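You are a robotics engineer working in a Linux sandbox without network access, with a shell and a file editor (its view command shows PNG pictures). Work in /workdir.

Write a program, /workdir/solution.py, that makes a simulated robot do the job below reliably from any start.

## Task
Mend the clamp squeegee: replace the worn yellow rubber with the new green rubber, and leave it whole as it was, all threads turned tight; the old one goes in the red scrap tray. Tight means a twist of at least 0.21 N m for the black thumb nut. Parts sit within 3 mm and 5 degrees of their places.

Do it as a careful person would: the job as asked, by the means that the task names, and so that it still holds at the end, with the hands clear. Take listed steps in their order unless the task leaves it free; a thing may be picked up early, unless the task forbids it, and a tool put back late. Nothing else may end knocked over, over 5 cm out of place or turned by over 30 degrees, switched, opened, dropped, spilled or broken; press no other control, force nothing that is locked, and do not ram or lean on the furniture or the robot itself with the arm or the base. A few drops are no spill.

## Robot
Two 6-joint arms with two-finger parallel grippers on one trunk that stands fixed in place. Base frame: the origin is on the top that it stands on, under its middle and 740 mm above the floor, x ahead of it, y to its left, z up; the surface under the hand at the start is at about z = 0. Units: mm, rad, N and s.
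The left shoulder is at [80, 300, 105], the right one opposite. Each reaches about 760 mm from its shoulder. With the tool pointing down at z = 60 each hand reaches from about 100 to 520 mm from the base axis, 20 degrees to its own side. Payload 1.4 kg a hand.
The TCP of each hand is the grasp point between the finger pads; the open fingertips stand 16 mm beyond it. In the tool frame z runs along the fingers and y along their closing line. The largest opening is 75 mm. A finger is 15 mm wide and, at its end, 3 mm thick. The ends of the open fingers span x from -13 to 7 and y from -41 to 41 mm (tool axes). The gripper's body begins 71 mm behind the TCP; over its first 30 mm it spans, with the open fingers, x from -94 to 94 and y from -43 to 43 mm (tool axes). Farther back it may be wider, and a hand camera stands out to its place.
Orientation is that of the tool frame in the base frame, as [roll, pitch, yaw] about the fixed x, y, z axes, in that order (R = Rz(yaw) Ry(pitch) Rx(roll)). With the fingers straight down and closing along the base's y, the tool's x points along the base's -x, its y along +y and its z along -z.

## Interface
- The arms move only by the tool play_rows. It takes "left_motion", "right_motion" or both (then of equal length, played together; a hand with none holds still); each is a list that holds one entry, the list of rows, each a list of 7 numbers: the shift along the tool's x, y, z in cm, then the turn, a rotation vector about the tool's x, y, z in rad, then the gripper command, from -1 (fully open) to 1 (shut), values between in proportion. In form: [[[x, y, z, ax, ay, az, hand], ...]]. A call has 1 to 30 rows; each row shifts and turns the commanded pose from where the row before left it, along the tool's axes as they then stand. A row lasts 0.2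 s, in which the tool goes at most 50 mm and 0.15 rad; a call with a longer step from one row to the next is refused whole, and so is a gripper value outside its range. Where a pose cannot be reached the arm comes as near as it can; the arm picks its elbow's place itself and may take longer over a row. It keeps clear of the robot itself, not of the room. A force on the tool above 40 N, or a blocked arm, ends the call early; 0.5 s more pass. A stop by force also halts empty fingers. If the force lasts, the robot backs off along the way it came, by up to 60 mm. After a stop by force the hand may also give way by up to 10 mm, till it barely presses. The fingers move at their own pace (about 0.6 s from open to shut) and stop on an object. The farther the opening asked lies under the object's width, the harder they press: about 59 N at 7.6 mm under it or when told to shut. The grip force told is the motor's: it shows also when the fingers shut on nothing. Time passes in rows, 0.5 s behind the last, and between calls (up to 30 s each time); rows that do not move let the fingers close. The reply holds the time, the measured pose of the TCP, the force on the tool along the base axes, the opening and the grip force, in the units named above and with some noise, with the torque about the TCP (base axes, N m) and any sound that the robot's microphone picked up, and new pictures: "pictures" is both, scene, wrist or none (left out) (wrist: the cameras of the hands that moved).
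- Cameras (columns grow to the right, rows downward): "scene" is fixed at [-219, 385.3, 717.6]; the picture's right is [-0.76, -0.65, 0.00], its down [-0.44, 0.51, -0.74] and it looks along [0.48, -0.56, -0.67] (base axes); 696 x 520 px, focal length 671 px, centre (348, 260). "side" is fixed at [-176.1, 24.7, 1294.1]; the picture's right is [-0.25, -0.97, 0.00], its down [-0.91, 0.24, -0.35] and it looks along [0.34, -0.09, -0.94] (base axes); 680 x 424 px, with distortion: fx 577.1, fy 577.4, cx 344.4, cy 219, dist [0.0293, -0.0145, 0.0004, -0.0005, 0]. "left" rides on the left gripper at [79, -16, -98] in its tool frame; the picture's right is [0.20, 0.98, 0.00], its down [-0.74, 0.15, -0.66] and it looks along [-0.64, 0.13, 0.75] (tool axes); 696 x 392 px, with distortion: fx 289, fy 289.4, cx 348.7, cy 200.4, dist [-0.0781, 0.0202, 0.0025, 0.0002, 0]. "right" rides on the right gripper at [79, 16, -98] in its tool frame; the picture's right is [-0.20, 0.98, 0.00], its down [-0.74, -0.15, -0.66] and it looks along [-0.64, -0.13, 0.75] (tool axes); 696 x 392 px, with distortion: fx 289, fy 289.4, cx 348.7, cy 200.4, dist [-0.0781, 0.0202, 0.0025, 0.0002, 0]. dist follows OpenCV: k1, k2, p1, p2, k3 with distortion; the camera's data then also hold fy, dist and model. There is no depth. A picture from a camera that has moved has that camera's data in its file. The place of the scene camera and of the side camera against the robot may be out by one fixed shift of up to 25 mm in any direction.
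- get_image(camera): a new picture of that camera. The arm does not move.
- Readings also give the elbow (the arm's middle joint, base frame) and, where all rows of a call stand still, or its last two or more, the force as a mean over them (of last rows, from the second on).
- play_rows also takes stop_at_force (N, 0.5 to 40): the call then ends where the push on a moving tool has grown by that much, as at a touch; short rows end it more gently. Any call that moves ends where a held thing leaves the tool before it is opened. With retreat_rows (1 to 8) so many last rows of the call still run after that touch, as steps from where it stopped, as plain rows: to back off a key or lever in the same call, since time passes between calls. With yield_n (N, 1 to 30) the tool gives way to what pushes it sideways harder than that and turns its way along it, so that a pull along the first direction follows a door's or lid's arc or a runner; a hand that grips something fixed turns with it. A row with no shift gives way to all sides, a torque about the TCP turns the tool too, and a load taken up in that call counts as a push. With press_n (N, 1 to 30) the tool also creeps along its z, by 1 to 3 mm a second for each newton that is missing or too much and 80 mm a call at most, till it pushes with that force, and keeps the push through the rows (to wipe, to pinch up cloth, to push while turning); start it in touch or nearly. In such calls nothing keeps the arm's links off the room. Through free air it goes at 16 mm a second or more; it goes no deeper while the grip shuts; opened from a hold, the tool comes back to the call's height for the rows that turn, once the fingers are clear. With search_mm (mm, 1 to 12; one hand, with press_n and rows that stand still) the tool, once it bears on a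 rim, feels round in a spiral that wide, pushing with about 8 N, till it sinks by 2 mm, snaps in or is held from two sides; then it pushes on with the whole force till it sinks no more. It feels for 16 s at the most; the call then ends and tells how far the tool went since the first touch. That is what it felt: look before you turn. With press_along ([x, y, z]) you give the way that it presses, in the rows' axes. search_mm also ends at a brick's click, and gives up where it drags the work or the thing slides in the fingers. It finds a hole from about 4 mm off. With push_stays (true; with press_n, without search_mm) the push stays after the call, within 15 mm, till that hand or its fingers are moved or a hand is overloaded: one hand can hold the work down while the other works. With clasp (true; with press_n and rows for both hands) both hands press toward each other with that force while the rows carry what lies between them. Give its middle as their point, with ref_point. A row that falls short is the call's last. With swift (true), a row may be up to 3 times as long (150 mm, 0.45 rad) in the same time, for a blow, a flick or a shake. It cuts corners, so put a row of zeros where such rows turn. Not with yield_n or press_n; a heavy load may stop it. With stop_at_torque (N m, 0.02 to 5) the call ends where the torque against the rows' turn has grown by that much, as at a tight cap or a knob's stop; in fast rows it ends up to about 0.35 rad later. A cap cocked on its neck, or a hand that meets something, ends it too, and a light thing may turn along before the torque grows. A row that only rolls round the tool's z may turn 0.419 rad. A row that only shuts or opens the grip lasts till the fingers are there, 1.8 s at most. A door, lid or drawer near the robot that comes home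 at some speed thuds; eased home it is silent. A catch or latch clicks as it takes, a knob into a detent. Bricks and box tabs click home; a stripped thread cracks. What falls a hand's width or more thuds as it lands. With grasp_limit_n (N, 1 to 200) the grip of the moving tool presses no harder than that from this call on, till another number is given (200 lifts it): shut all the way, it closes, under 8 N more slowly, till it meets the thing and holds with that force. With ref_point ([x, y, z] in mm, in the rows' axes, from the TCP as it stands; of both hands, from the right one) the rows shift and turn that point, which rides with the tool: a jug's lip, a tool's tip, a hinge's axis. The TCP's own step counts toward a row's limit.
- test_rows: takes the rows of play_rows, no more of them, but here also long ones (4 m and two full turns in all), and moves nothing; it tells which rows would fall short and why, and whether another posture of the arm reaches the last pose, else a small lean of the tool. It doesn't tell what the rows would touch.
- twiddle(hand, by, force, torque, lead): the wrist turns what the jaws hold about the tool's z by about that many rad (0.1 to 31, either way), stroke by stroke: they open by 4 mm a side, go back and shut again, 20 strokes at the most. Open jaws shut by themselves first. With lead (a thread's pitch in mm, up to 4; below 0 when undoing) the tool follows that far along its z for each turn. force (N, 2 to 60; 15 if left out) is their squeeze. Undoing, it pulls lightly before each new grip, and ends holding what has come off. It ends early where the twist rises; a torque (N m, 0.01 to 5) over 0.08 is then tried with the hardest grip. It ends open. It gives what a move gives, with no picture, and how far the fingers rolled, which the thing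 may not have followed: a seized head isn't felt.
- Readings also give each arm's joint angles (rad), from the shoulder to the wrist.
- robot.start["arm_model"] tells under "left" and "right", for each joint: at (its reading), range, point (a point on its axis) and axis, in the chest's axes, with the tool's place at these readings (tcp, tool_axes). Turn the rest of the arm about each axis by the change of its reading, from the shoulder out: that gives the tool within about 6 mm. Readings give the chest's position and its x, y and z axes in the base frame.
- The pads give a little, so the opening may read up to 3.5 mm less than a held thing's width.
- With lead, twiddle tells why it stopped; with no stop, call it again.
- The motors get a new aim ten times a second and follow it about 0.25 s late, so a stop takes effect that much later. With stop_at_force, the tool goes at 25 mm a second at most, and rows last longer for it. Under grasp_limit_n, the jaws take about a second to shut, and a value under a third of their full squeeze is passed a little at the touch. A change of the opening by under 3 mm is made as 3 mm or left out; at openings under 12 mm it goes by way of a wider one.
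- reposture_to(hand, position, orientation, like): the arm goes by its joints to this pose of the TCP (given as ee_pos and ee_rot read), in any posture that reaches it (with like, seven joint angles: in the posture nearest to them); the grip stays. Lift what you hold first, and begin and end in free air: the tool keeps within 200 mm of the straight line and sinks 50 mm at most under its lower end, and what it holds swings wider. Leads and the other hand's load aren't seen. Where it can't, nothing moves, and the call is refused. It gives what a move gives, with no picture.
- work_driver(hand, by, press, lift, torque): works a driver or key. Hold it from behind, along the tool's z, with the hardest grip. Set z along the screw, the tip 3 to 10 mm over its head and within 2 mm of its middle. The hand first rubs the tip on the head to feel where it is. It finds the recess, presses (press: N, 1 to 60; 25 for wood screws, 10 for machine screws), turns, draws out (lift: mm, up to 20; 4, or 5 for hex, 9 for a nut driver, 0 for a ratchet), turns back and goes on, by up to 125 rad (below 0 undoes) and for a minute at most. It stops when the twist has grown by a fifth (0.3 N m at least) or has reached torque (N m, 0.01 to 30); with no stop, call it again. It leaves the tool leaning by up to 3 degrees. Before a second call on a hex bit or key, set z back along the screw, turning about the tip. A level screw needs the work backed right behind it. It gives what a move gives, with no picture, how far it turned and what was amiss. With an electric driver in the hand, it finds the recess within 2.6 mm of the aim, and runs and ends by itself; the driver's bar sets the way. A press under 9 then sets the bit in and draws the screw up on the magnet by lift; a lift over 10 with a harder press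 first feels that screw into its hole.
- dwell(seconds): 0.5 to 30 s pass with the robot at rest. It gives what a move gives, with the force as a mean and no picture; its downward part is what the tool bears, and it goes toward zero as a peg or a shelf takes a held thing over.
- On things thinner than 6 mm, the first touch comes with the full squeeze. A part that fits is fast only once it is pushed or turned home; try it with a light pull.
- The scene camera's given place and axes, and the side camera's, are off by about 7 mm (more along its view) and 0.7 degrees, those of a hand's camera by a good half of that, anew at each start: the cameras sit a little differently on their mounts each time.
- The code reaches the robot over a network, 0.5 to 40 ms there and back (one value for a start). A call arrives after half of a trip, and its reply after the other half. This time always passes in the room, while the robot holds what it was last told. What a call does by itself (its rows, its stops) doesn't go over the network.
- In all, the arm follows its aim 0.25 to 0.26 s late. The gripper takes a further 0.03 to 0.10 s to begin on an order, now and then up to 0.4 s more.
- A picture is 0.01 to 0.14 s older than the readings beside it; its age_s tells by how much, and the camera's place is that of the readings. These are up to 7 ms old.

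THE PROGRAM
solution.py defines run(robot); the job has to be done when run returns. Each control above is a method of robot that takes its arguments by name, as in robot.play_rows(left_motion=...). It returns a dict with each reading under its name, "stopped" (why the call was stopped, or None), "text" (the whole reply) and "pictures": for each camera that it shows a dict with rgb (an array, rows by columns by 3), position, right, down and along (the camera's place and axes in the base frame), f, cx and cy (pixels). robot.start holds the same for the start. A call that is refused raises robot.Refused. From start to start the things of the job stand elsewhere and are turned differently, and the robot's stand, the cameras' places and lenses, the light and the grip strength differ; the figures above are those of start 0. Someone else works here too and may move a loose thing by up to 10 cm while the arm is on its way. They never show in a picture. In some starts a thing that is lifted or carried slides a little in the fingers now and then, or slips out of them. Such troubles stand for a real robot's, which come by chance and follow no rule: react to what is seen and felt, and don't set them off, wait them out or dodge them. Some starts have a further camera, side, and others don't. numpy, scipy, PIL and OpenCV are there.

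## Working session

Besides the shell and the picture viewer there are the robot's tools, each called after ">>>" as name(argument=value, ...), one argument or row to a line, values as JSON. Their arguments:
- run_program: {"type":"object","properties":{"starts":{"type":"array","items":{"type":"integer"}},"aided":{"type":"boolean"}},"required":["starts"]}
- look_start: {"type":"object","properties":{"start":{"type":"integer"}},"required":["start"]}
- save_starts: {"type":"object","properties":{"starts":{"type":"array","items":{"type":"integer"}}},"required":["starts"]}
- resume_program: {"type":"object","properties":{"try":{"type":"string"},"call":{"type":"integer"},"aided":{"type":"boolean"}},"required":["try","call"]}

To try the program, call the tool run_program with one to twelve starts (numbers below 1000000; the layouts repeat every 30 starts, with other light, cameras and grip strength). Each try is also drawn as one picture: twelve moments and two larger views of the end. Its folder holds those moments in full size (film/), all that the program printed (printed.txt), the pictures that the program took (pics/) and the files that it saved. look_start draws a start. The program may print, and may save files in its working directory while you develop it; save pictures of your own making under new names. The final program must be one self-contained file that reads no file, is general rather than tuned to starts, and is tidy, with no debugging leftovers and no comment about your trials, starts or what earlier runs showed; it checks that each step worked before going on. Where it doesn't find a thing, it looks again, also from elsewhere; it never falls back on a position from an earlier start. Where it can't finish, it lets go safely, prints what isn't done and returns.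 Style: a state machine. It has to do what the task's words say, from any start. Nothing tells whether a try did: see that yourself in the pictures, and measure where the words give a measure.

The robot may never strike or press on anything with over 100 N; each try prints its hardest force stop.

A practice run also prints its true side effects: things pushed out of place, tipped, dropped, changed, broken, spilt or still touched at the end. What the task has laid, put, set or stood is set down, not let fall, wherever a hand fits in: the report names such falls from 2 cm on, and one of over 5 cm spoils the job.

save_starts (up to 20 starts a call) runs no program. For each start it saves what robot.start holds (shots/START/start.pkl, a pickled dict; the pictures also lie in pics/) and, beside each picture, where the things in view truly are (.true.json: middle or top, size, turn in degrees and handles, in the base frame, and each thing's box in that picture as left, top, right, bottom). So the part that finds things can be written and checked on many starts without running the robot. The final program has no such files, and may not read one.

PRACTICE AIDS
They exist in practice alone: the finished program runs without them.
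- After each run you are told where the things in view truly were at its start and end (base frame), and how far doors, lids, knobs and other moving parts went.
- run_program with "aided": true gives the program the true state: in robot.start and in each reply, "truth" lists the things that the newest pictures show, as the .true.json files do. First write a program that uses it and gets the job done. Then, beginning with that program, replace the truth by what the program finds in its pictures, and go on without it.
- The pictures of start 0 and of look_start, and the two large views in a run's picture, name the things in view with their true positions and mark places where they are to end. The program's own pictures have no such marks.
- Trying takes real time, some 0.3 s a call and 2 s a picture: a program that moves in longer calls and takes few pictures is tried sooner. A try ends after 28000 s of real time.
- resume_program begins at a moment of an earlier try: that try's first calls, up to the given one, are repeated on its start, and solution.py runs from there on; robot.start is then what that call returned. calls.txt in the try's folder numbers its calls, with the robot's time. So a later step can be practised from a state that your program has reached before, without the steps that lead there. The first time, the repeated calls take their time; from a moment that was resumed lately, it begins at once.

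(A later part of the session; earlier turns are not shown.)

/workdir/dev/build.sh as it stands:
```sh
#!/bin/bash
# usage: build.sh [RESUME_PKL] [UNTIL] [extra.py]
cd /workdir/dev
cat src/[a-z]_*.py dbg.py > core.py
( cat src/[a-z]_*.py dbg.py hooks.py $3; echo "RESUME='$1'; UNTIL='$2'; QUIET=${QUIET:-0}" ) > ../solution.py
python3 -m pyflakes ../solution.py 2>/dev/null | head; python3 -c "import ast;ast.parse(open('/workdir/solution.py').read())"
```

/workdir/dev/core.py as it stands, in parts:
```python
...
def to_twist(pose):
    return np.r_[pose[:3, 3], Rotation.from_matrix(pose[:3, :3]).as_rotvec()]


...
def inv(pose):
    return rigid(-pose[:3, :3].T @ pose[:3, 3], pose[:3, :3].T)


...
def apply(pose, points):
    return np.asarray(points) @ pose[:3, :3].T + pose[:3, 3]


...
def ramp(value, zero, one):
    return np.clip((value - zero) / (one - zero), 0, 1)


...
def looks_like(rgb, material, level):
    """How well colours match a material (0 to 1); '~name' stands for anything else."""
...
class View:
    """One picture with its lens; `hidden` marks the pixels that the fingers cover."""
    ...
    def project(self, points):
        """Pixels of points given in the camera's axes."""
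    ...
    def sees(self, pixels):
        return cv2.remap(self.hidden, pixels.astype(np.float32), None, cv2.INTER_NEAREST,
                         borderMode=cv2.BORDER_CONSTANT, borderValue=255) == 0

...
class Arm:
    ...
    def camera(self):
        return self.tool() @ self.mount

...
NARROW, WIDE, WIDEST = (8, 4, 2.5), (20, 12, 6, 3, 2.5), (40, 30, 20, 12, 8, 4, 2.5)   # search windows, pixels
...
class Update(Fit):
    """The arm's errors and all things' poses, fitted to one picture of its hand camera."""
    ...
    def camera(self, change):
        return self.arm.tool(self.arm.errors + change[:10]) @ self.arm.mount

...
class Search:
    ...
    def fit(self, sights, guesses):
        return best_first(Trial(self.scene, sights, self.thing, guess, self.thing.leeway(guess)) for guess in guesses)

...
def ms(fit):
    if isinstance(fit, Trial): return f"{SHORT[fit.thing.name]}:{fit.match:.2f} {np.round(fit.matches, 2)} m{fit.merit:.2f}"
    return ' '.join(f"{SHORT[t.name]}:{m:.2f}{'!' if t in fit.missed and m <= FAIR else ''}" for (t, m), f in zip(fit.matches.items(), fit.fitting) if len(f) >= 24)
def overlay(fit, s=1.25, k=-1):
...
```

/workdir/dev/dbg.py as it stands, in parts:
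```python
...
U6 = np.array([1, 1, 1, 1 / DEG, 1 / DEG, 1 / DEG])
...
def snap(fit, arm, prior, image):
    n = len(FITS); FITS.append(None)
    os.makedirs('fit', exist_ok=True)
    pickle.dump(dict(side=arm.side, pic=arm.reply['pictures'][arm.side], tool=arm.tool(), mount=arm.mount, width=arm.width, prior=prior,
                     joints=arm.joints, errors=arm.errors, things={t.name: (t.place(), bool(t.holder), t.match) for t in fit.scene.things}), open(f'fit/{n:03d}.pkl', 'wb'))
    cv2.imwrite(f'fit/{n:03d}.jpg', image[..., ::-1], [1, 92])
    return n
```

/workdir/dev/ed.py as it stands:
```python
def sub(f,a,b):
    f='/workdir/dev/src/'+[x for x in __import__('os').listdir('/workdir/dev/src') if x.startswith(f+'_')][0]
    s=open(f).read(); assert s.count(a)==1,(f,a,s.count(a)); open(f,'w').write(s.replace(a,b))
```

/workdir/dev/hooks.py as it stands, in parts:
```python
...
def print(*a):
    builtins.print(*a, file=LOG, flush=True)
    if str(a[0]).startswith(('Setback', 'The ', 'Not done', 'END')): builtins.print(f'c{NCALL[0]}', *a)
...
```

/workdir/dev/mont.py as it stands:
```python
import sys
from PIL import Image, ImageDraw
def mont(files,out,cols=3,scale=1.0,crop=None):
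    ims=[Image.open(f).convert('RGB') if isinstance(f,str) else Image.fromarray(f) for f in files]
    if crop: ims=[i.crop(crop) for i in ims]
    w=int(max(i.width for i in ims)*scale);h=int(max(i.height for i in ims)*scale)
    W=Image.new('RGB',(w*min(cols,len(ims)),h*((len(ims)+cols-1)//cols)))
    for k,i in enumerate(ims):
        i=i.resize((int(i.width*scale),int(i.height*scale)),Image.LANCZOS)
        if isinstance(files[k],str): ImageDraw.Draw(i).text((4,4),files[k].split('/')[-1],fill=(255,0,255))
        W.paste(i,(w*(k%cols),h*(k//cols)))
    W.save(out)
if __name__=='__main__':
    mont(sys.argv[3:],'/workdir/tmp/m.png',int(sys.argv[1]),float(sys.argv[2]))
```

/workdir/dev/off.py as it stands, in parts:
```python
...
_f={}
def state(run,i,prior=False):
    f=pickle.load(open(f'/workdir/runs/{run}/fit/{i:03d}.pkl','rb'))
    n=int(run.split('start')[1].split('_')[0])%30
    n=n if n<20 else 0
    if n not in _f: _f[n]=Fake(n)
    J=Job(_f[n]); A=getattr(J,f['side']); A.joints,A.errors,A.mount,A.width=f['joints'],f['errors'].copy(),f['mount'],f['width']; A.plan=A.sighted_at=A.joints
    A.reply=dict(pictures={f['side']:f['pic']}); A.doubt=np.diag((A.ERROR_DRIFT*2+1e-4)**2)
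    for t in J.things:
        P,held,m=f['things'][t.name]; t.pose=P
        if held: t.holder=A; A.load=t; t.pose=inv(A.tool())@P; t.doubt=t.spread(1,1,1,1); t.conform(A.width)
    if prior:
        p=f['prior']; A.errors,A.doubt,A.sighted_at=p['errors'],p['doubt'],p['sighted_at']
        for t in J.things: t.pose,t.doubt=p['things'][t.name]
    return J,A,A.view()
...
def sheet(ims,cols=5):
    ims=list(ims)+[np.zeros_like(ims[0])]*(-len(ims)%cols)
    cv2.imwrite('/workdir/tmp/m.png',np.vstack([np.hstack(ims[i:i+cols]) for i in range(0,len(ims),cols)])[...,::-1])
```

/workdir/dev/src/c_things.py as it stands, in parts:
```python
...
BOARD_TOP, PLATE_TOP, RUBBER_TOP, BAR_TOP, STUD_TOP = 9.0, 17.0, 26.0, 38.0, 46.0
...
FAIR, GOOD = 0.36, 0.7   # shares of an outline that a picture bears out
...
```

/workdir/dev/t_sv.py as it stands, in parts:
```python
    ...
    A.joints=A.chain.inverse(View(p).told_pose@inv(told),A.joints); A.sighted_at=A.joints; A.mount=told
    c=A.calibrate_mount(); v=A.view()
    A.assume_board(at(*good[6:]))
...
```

```bash
cd /workdir/dev && python3 -c "
import numpy as np
np.set_printoptions(precision=3,suppress=True,linewidth=200)
R=np.load('/workdir/tmp/cast.npy'); print(R.shape)
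D=R.reshape(len(R),-1,3)
for k,n in enumerate('wood fing mat brown green bar'.split()):
    print(n,'min',np.nanmin(D[:,k],0),'med',np.nanmedian(D[:,k],0),'max',np.nanmax(D[:,k],0),'std',np.nanstd(D[:,k],0))
E=D.copy(); E[...,2]=np.log(E[...,2]); E=E-E[:,:1]
for k,n in enumerate('wood fing mat brown green bar'.split()):
    print('rel',n,'min',np.nanmin(E[:,k],0),'med',np.nanmedian(E[:,k],0),'max',np.nanmax(E[:,k],0),'std',np.nanstd(E[:,k],0))
"

```

```text
(144, 18)
wood min [ 0.089 -0.437  0.835] med [ 0.18  -0.338  1.075] max [ 0.261 -0.222  1.469] std [0.031 0.042 0.124]
fing min [-0.043 -0.174  0.273] med [ 0.037 -0.092  0.382] max [0.132 0.004 0.529] std [0.037 0.04  0.056]
mat min [-0.251 -0.272  0.402] med [-0.167 -0.191  0.599] max [ 0.169 -0.091  0.914] std [0.061 0.038 0.091]
brown min [ 0.249 -0.433  0.3  ] med [ 0.394 -0.318  0.424] max [ 0.487 -0.135  0.854] std [0.044 0.053 0.066]
green min [-0.742 -0.584  0.835] med [-0.619 -0.488  1.106] max [-0.348 -0.308  1.534] std [0.077 0.055 0.139]
bar min [-0.061 -0.14   0.461] med [ 0.031 -0.059  0.734] max [0.11  0.038 1.618] std [0.033 0.036 0.181]
rel wood min [0. 0. 0.] med [0. 0. 0.] max [0. 0. 0.] std [0. 0. 0.]
rel fing min [-0.177  0.187 -1.231] med [-0.144  0.245 -1.034] max [-0.069  0.323 -0.822] std [0.021 0.029 0.094]
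rel mat min [-0.388  0.104 -0.836] med [-0.348  0.148 -0.566] max [ 0.024  0.179 -0.307] std [0.056 0.015 0.089]
rel brown min [ 0.103 -0.031 -1.073] med [ 0.216  0.026 -0.911] max [ 0.325  0.119 -0.484] std [0.029 0.029 0.067]
rel green min [-0.898 -0.183 -0.115] med [-0.79  -0.15   0.035] max [-0.56   0.02   0.241] std [0.073 0.036 0.058]
rel bar min [-0.177  0.245 -0.721] med [-0.147  0.279 -0.354] max [-0.057  0.318  0.154] std [0.014 0.015 0.197]
```

```bash
cd /workdir/dev && cp -r src src_v2e && cat > e1.py <<'EOF'
from ed import sub
sub('a', '''def yaw_of(pose):''', '''def grid(area, z, step):
    xs, ys = np.meshgrid(np.arange(*area[:2], step), np.arange(*area[2:], step))
    return np.dstack([xs, ys, np.full_like(xs, z)])


def yaw_of(pose):''')
sub('b', 'def looks_like(rgb, material, level):', 'def looks_like(rgb, material):')
sub('b', 'looks_like(rgb, material[1:], level)', 'looks_like(rgb, material[1:])')
sub('b', 'green / level', 'green / 160')
sub('b', "looks_like(rgb, 'black', level), looks_like(rgb, 'metal', level)", "looks_like(rgb, 'black'), looks_like(rgb, 'metal')")
sub('b', '''    """One picture with its lens; `hidden` marks the pixels that the fingers cover."""

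    def __init__(self, picture):
        self.rgb = picture['rgb'].astype(np.float32)
''', '''    """One picture with its lens; `hidden` marks the pixels that the fingers cover.

    `gain` evens out the camera's brightness and colour cast, but leaves what is overexposed untinted.
    """

    def __init__(self, picture, gain=np.ones(3)):
        self.rgb = picture['rgb'].astype(np.float32)
        self.rgb *= gain + (gain[1] - gain) * ramp(self.rgb, 235, 255)
''')
sub('b', '''        self.level = 160.0
''', '')
sub('b', '''        xs, ys = np.arange(*area[:2], 3.0), np.arange(*area[2:], 3.0)
        points = apply(inv(camera), np.dstack([*np.meshgrid(xs, ys), np.zeros((len(ys), len(xs)))]))
''', '''        points = apply(inv(camera), grid(area, 0, 3.0))
''')
sub('b', 'looks_like(outside, outer, self.level)', 'looks_like(outside, outer)')
sub('b', 'looks_like(inside, inner, self.level)', 'looks_like(inside, inner)')
sub('b', 'tint[..., 1:2], inner, self.level)', 'tint[..., 1:2], inner)')
sub('e', 'material, view.level)', 'material)')
sub('c', '''BOARD_SIZE = (-160, 120, -370, 370)
''', '''BOARD_SIZE, BARE_BOARD = (-160, 120, -370, 370), (-150, -45, -140, 290)
BOARD_COLOUR = np.array([203, 169, 119])
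''')
sub('d', '''        self.load = None
''', '''        self.load, self.gain = None, np.ones(3)
''')
sub('d', '''View(self.reply['pictures'][self.side])''', '''View(self.reply['pictures'][self.side], self.gain)''')
sub('d', '''    def calibrate_mount(self):''', '''    def calibrate_colours(self):
        """Find the gains under which the camera shows the bare part of the board in its own colour."""
        self.gain = np.ones(3)
        view, points = self.view(), apply(inv(self.camera()), grid(BARE_BOARD, BOARD_TOP, 4.0))
        pixels = view.project(points)
        colours = view.colours(pixels)[view.sees(pixels) & (points[..., 2] > 20)]
        wood = colours[colours[:, 0] > colours[:, 1]]
        tints = (wood / (wood[:, 1:2] + 1e-3))[wood[:, 0] < 248]
        if len(tints) > 50:
            self.gain = BOARD_COLOUR / np.median(tints, axis=0) / np.median(wood[:, 1])

    def calibrate_mount(self):''')
sub('f', '''            if arm.calibrate_mount() < 0.55:''', '''            arm.calibrate_colours()
            if arm.calibrate_mount() < 0.4:''')
EOF
python3 e1.py && grep -n level src/* ; sed -i 's/joints=arm.joints, errors=arm.errors, things/joints=arm.joints, gain=arm.gain, errors=arm.errors, things/' dbg.py && ./build.sh
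cat > t_cast.py <<'EOF'
# gains for every recorded start and camera, with the mount score before and after
from off import *
import glob
from multiprocessing import Pool
cv2.setNumThreads(1)
runs={}
for d in sorted(glob.glob('/workdir/runs/0[123]*_start*')):
    run=d.split('/')[-1]; n=run.split('start')[1]
    if int(run[:3])<18 or n in runs or not os.path.exists(d+'/log.txt') or not open(d+'/log.txt').read(30).startswith('===== SURVEY'): continue
    runs[n]=run
def one(run):
    out={}
    for i in range(6):
        try: J,A,v=state(run,i,gain=False)
        except Exception as e: break
        key=(int(run.split('start')[1]),A.side)
        if key in out: continue
        m=A.mount; a=A.calibrate_mount(); m0=A.mount; f0=Update(J,A,A.view(),NARROW); A.mount=m
        A.calibrate_colours(); b=A.calibrate_mount(); f=Update(J,A,A.view(),NARROW)
        out[key]=(A.gain,a,b,abs(to_twist(inv(m0)@A.mount)*U6).max(),[f0.matches[t] for t in J.things],[f.matches[t] for t in J.things])
    return out
R={}
for o in Pool(2).map(one,runs.values()): R.update(o)
pickle.dump({k:v[0] for k,v in R.items()},open('/workdir/tmp/gains.pkl','wb'))
G=np.array([v[0] for v in R.values()]); print(len(R),'gain',G.min(0),G.max(0),'tint',(G/G[:,1:2]).min(0),(G/G[:,1:2]).max(0))
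for k in (1,2,3): print(np.percentile([v[k] for v in R.values()],[0,2,10,50,100]))
for k in (4,5): print(np.percentile([v[k] for v in R.values()],[0,2,10,50],axis=0))
for k,v in sorted(R.items(),key=lambda x:x[1][2])[:6]+sorted(R.items(),key=lambda x:x[1][1])[:6]: print(k,v[0],'%.2f %.2f'%v[1:3])
EOF
python3 - <<'EOF'
s=open('/workdir/dev/off.py').read()
s=s.replace("def state(run,i,prior=False):","GAINS=pickle.load(open('/workdir/tmp/gains.pkl','rb')) if os.path.exists('/workdir/tmp/gains.pkl') else {}\ndef state(run,i,prior=False,gain=not os.environ.get('NOGAIN')):")
s=s.replace("    A.reply=dict(pictures","    if gain: A.gain=f.get('gain',GAINS.get((int(run.split('start')[1].split('_')[0]),f['side']),A.gain))\n    A.reply=dict(pictures")
open('/workdir/dev/off.py','w').write(s)
EOF
export OMP_NUM_THREADS=1 OPENBLAS_NUM_THREADS=1; time python3 t_cast.py
```

```text
src/a_geom.py:89:    """0 where its z axis is upright or level, 1 half way between."""
134 gain [0.74 0.73 0.7 ] [1.26 1.29 1.41] tint [0.92 1.   0.89] [1.1 1.  1.1]
[0.56 0.63 0.82 0.92 0.99]
[0.65 0.82 0.86 0.93 0.99]
[0.   0.   0.   0.01 0.13]
[[0.56 0.53 0.   0.68 0.   0.25 0.   0.  ]
 [0.65 0.59 0.   0.7  0.53 0.69 0.   0.89]
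 [0.85 0.67 0.   0.7  0.64 0.89 0.   0.95]
 [0.98 0.83 0.42 0.89 0.96 0.95 1.   1.  ]]
[[0.57 0.57 0.   0.7  0.   0.6  0.   0.  ]
 [0.75 0.62 0.   0.7  0.52 0.7  0.   0.89]
 [0.87 0.69 0.   0.7  0.66 0.89 0.   0.95]
 [0.98 0.85 0.4  0.9  0.96 0.97 1.   1.  ]]
(91, 'right') [0.77 0.76 0.7 ] 0.58 0.65
(9, 'right') [1.16 1.12 1.09] 0.78 0.79
(10, 'right') [1.   0.98 0.94] 0.82 0.82
(16, 'right') [0.94 0.94 0.91] 0.82 0.82
(44, 'right') [1.24 1.29 1.37] 0.77 0.82
(39, 'right') [0.99 0.95 0.9 ] 0.82 0.82
(94, 'right') [0.85 0.91 0.91] 0.56 0.91
(91, 'right') [0.77 0.76 0.7 ] 0.58 0.65
(74, 'right') [0.94 1.01 1.03] 0.61 0.88
(40, 'left') [0.74 0.73 0.72] 0.64 0.98
(44, 'right') [1.24 1.29 1.37] 0.77 0.82
(9, 'right') [1.16 1.12 1.09] 0.78 0.79
real	0m36.498s
user	1m1.311s
sys	0m5.436s
```

```bash
cd /workdir/dev && export OMP_NUM_THREADS=1 OPENBLAS_NUM_THREADS=1; sed -i 's/    c=A.calibrate_mount(); v=A.view()/    A.assume_board(at(*good[6:])@at(15,-15)); A.calibrate_colours(); c=A.calibrate_mount(); v=A.view()/; s/print(name,.mount %.2f.%c,/print(name,A.gain,"mount %.2f"%c,/; /^p=pic/,$d' t_sv.py && python3 t_sv.py; echo 'for k,v in sorted(R.items(),key=lambda x:x[1][5][0])[:6]: print(k,runs[str(k[0])],np.round(v[4],2),np.round(v[5],2))' >> t_cast.py; python3 t_cast.py | tail -6; time python3 t_reg.py 027
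```

```text
004 [0.93 1.   1.01] mount 0.92 [-0.05 -0.02 -0.13 -0.06  0.04  0.01] B:0.95 H:0.85 T:0.98 old:0.97 new:1.00 bar:0.99 n0:1.00 n1:1.00
005 [0.92 0.97 0.95] mount 0.60 [ 0.12 -0.09  0.09 -0.06 -0.02  0.04] B:0.99 H:1.00 T:0.86 old:0.70 bar:0.96 n0:1.00 n1:1.00
007 [1.06 1.15 1.18] mount 0.83 [ 0.   -0.07 -0.04 -0.06  0.01  0.02] B:0.99 H:0.93 old:0.94 new:0.88 bar:0.99 n0:0.92 n1:0.00
008 [0.99 1.07 1.07] mount 0.93 [-0.07 -0.04 -0.06 -0.04  0.04  0.  ] B:0.95 H:0.90 T:0.59 old:0.95 new:0.99 bar:0.92 n0:1.00 n1:1.00
010 [0.81 0.87 0.85] mount 0.52 [ 0.12 -0.12  0.23 -0.05 -0.    0.07] B:0.99 H:0.96 T:0.97 old:0.75 bar:0.70 n0:0.95 n1:0.00
011 [0.99 1.06 1.09] mount 0.90 [ 0.   -0.07 -0.05 -0.07  0.01  0.01] B:0.94 H:0.01! old:0.00! new:0.86 bar:0.38 n0:0.00! n1:0.00!
019 [0.93 1.   1.01] mount 0.87 [-0.06 -0.05 -0.07 -0.06  0.03 -0.  ] B:0.93 H:0.89 T:0.98 old:0.97 new:0.98 bar:0.93 n0:1.00 n1:1.00
020 [0.86 0.91 0.89] mount 0.61 [ 0.09 -0.02  0.03 -0.03 -0.01  0.04] B:0.99 H:0.98 T:0.95 old:0.70 bar:0.85 n0:1.00 n1:1.00
022 [1.   1.09 1.11] mount 0.86 [ 0.01 -0.09 -0.04 -0.08  0.01  0.02] B:0.99 H:0.94 old:0.00! new:0.88 bar:1.00 n0:0.90 n1:0.00
(6, 'right') 018_start6 [0.56 0.8  1.   0.94 0.99 0.97 1.   1.  ] [0.57 0.83 1.   0.94 0.99 0.98 1.   1.  ]
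(36, 'right') 023_start36 [0.6  0.81 1.   0.94 1.   0.97 1.   1.  ] [0.61 0.89 1.   0.94 1.   0.97 1.   1.  ]
(66, 'right') 024_start66 [0.66 0.84 1.   0.94 1.   0.91 1.   1.  ] [0.68 0.83 1.   0.94 1.   0.89 1.   1.  ]
(62, 'right') 024_start62 [0.76 0.96 0.91 0.92 0.92 0.83 1.   1.  ] [0.78 0.9  0.84 0.94 0.92 0.83 1.   1.  ]
(47, 'right') 023_start47 [0.84 0.97 0.96 0.95 0.93 0.93 1.   1.  ] [0.8  0.9  1.   0.95 0.93 0.93 1.   1.  ]
(64, 'right') 024_start64 [0.82 0.86 1.   0.97 0.99 0.92 1.   1.  ] [0.82 0.89 0.98 0.98 0.99 0.92 1.   1.  ]
old 35 was [0.58 0.64 0.72 0.79] now [0.59 0.7  0.76 0.85] moved [0.03 0.14 0.16]
    [('start91', 33, 0.59), ('start77', 36, 0.69), ('start78', 36, 0.71), ('start78', 33, 0.71), ('start73', 42, 0.71), ('start92', 39, 0.73)]
new 57 was [0.   0.87 0.93 0.96] now [0.   0.87 0.93 0.96] moved [0.04 0.19 0.34]
    [('start91', 51, 0.0), ('start79', 48, 0.14), ('start92', 57, 0.86), ('start79', 57, 0.87), ('start79', 54, 0.88), ('start79', 60, 0.88)]
T 18 was [0.69 0.73 0.93 0.95] now [0.74 0.75 0.93 0.95] moved [0.   0.01 0.02]
    [('start74', 36, 0.74), ('start91', 39, 0.75), ('start92', 42, 0.76), ('start78', 39, 0.83), ('start90', 39, 0.93), ('start76', 126, 0.94)]
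bar 55 was [0.8  0.83 0.87 0.93] now [0.79 0.82 0.87 0.93] moved [0.04 0.32 1.38]
    [('start76', 33, 0.79), ('start90', 27, 0.8), ('start76', 78, 0.82), ('start79', 75, 0.83), ('start91', 24, 0.83), ('start74', 27, 0.83)]
H 168 was [0.44 0.68 0.82 0.9 ] now [0.61 0.79 0.88 0.93] moved [0.04 0.16 0.36]
    [('start76', 75, 0.61), ('start77', 75, 0.69), ('start76', 30, 0.7), ('start76', 84, 0.71), ('start76', 39, 0.72), ('start79', 33, 0.74)]
n0 83 was [0.8  0.85 0.94 1.  ] now [0.86 0.9  0.96 1.  ] moved [0.07 0.32 0.54]
    [('start73', 3, 0.86), ('start76', 12, 0.88), ('start76', 3, 0.89), ('start91', 3, 0.9), ('start93', 3, 0.9), ('start76', 120, 0.91)]
n1 80 was [0.25 0.84 0.97 1.  ] now [0.26 0.94 0.99 1.  ] moved [0.05 0.13 0.16]
    [('start93', 21, 0.26), ('start76', 108, 0.91), ('start93', 15, 0.92), ('start76', 15, 0.93), ('start79', 12, 0.94), ('start77', 108, 0.95)]
real	1m4.299s
user	1m54.660s
sys	0m2.640s
```

```bash
cd /workdir/dev && export OMP_NUM_THREADS=1 OPENBLAS_NUM_THREADS=1; cat > t1.py <<'EOF'
from off import *
ims=[]
for run in ('018_start6','023_start36','024_start62','027_start91'):
    J,A,v=state(run,1); f=Update(J,A,v,NARROW); print(A.side,ms(f)); ims.append(overlay(f,1))
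sheet(ims,2)
EOF
python3 t1.py
```

```text
right B:0.57 H:0.83 T:1.00 old:0.95 new:0.99 bar:0.97 n0:1.00 n1:1.00
right B:0.61 H:0.89 T:1.00 old:0.94 new:1.00 bar:0.97 n0:1.00 n1:1.00
right B:0.78 H:0.90 T:0.87 old:0.94 new:0.92 bar:0.83 n0:1.00 n1:1.00
right B:0.97 H:0.96 T:0.93 old:0.88 bar:0.69 n0:0.98 n1:0.00
```

View /workdir/tmp/m.png

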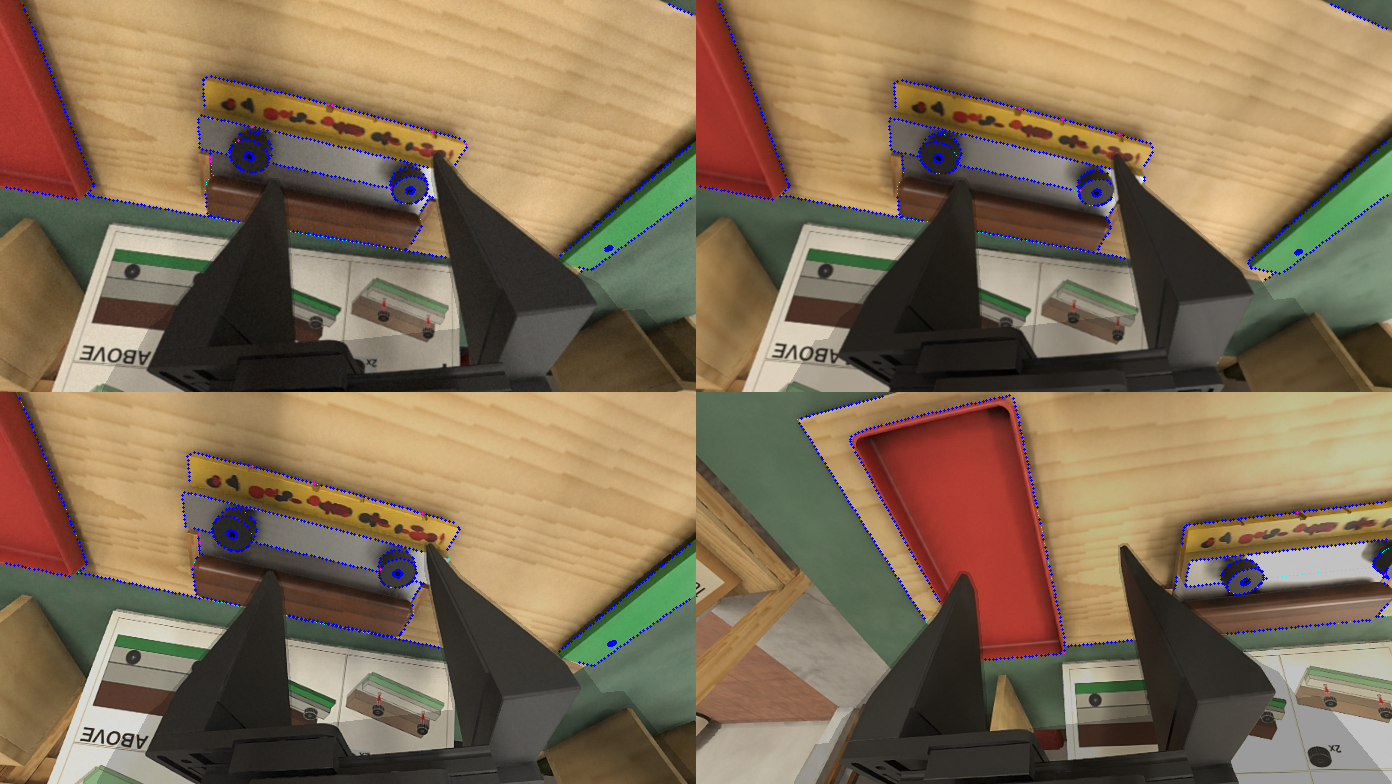

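```bash
cd /workdir/dev && cat > e1.py <<'EOF'
from ed import sub
sub('f', '''            if fit.matches[self.board] > 0.55 and min(fit.matches[self.handle], fit.matches[self.old]) > FAIR:
''', '''            matches = [fit.matches[thing] for thing in (self.board, self.handle, self.old)]
            if min(matches) > FAIR and np.mean(matches) > 0.6:
''')
sub('d', '''    def forward(self, joints, with_jacobian=False):''', '''    def narrow(self, joints):
        """After a stop, keep short of these readings where they are near an end of their range."""
        self.low = np.where(joints < self.low + 0.08, joints + 0.025, self.low)
        self.high = np.where(joints > self.high - 0.08, joints - 0.025, self.high)

    def forward(self, joints, with_jacobian=False):''')
sub('d', '''            if reply['stopped'] or 'out of reach' in reply['text']:
                return reply['stopped'] or 'fell short of its aim'
''', '''            if 'out of reach' in reply['text']:
                self.chain.narrow(self.joints)
                return 'fell short of its aim'
            if reply['stopped']:
                return reply['stopped']
''')
EOF
python3 e1.py && ./build.sh; grep -h "TEXT" /workdir/runs/0[12]*/log.txt | grep -i short | cut -c1-260 | sed 's/[0-9.]\+/N/g' | sort | uniq -c | sort -rn | head -12; grep -c "fell short" /workdir/runs/0[12]*/printed.txt | grep -v ':0'; grep -n "TEXT.*short" /workdir/runs/028_start101/log.txt | cut -c1-330 | head -8
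```

```text
    111    TEXT ['right hand out of reach, approached as far as the arm can: row N (row N: the arm would meet the other arm; short by N mm and N rad)']
     18    TEXT ['right hand out of reach, approached as far as the arm can: row N (row N: joint N at its end (N is at the shoulder); short by N mm and N rad)']
     13    TEXT ["right hand out of reach, approached as far as the arm can: row N (row N: the arm would meet the robot's body; short by N mm and N rad)"]
      1    TEXT ['right hand out of reach, approached as far as the arm can: row N (row N: joint N, N at its end (N is at the shoulder); short by N mm and N rad)']
      1    TEXT ['left hand out of reach, approached as far as the arm can: row N (row N: the arm would meet the other arm; short by N mm and N rad)']
      1    TEXT ["right hand out of reach, approached as far as the arm can: row N (row N: the arm can't take that pose from this posture; short by N mm and N rad)"]
/workdir/runs/023_start44/printed.txt:11
/workdir/runs/027_start92/printed.txt:1
/workdir/runs/028_start101/printed.txt:16
/workdir/runs/028_start96/printed.txt:1
290:   TEXT ['right hand out of reach, approached as far as the arm can: row 2 (row 2: joint 6 at its end (1 is at the shoulder); short by 6.0 mm and 0.017 rad)']
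299:   TEXT ['right hand out of reach, approached as far as the arm can: row 1 (row 1: joint 6 at its end (1 is at the shoulder); short by 14.0 mm and 0.017 rad)']
305:   TEXT ['right hand out of reach, approached as far as the arm can: row 1 (row 1: joint 6 at its end (1 is at the shoulder); short by 6.0 mm and 0.017 rad)']
311:   TEXT ['right hand out of reach, approached as far as the arm can: row 1 (row 1: joint 6 at its end (1 is at the shoulder); short by 3.0 mm and 0.0 rad)']
320:   TEXT ['right hand out of reach, approached as far as the arm can: row 2 (row 2: joint 6 at its end (1 is at the shoulder); short by 9.0 mm and 0.0 rad)']
532:   TEXT ['right hand out of reach, approached as far as the arm can: row 3 (row 3: joint 4 at its end (1 is at the shoulder); short by 6.0 mm and 0.035 rad)']
536:   TEXT ['right hand out of reach, approached as far as the arm can: row 1 (row 1: joint 4 at its end (1 is at the shoulder); short by 9.0 mm and 0.0 rad)']
540:   TEXT ['right hand out of reach, approached as far as the arm can: row 1 (row 1: joint 4 at its end (1 is at the shoulder); short by 10.0 mm and 0.0 rad)']
```

```bash
cd /workdir/dev && cat > e1.py <<'EOF'
from ed import sub
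sub('d', '''    def narrow(self, joints):
        """After a stop, keep short of these readings where they are near an end of their range."""
        self.low = np.where(joints < self.low + 0.08, joints + 0.025, self.low)
        self.high = np.where(joints > self.high - 0.08, joints - 0.025, self.high)
''', '''    def narrow(self, joint, reading):
        """Keep a joint short of a reading at which it has met its end."""
        if abs(reading - self.low[joint]) < 0.12:
            self.low[joint] = reading + 0.025
        if abs(reading - self.high[joint]) < 0.12:
            self.high[joint] = reading - 0.025
''')
sub('d', '''            if 'out of reach' in reply['text']:
                self.chain.narrow(self.joints)
                return 'fell short of its aim'
            if reply['stopped']:
                return reply['stopped']
''', '''            for joint, reading in enumerate(self.joints):
                if f'{joint + 1} at its end' in reply['text']:
                    self.chain.narrow(joint, reading)
            if reply['stopped'] or 'out of reach' in reply['text']:
                return reply['stopped'] or 'fell short of its aim'
''')
sub('d', '[[0.03], [-0.03]]', '[[0.045], [-0.045]]')
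EOF
python3 e1.py && ./build.sh; cat /workdir/runs/028_start99/printed.txt | cut -c1-200
```

```text
c67 The DROP n0 5 20 (-17.1 -59.2 75.9 | -0.4 -0.7 92.4) ['blac(-1 59 46 y0 t0)', 'blac(-55 -61 17 y262 t180)']
c67 Setback (take off the right nut): the right arm the held thing left the tool
c74 Setback (take off the right nut): the right nut is not where it was
c152 The DROP n1 17 22 (-58.5 20.8 57.5 | -0.0 -0.2 57.3) ['blac(-54 26 17 y35 t0)', 'blac(-71 -35 17 y-7 t180)']
c152 Setback (take off the left nut): the right arm the held thing left the tool
c174 The DROP bar 5 21 (-5.5 -44.4 74.1 | 0.0 -0.6 67.4) ['clam(-11 -33 32 y-24 t0)']
c174 Setback (lift off the clamp bar): the right arm the held thing left the tool
c197 The DROP old 18 28 (-21.4 -184.1 64.2 | -0.1 0.4 29.7) ['worn(-16 -169 39 y-57 t4)']
c197 Setback (lay the worn rubber in the scrap tray): the right arm the held thing left the tool
c223 The DROP new 19 21 (-98.1 240.9 47.4 | -0.6 -0.5 -68.7) ['new (-86 262 14 y34 t0)']
c223 Setback (put the new rubber on the studs): the left arm the held thing left the tool
c275 Setback (start the right nut): the right nut is hemmed in
c279 Setback (start the right nut): the right nut is not where it was
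c289 The DROP n0 3 18 (-68.8 -35.3 79.1 | -0.4 23.9 110.0) ['blac(-83 95 17 y64 t0)', 'blac(-69 -33 17 y-8 t180)']
c289 Setback (start the right nut): the right arm the held thing left the tool
c306 Setback (start the right nut): the right nut is not where it was
c336 Setback (start the right nut): the right nut is askew in the fingers
c367 Setback (start the right nut): the right nut is askew in the fingers
c381 Setback (start the right nut): the right nut is askew in the fingers
c393 Setback (start the right nut): the right nut is askew in the fingers
c417 Setback (start the right nut): the right nut is askew in the fingers
c428 Not done: start the right nut; start the left nut; tighten the left nut; tighten the right nut; check the mended squeegee
c428 END FAILED {'UNDO_RIGHT_NUT': 2, 'UNDO_LEFT_NUT': 1, 'REMOVE_BAR': 1, 'SCRAP_OLD': 1, 'FIT_NEW': 1, 'START_RIGHT_NUT': 9}
```

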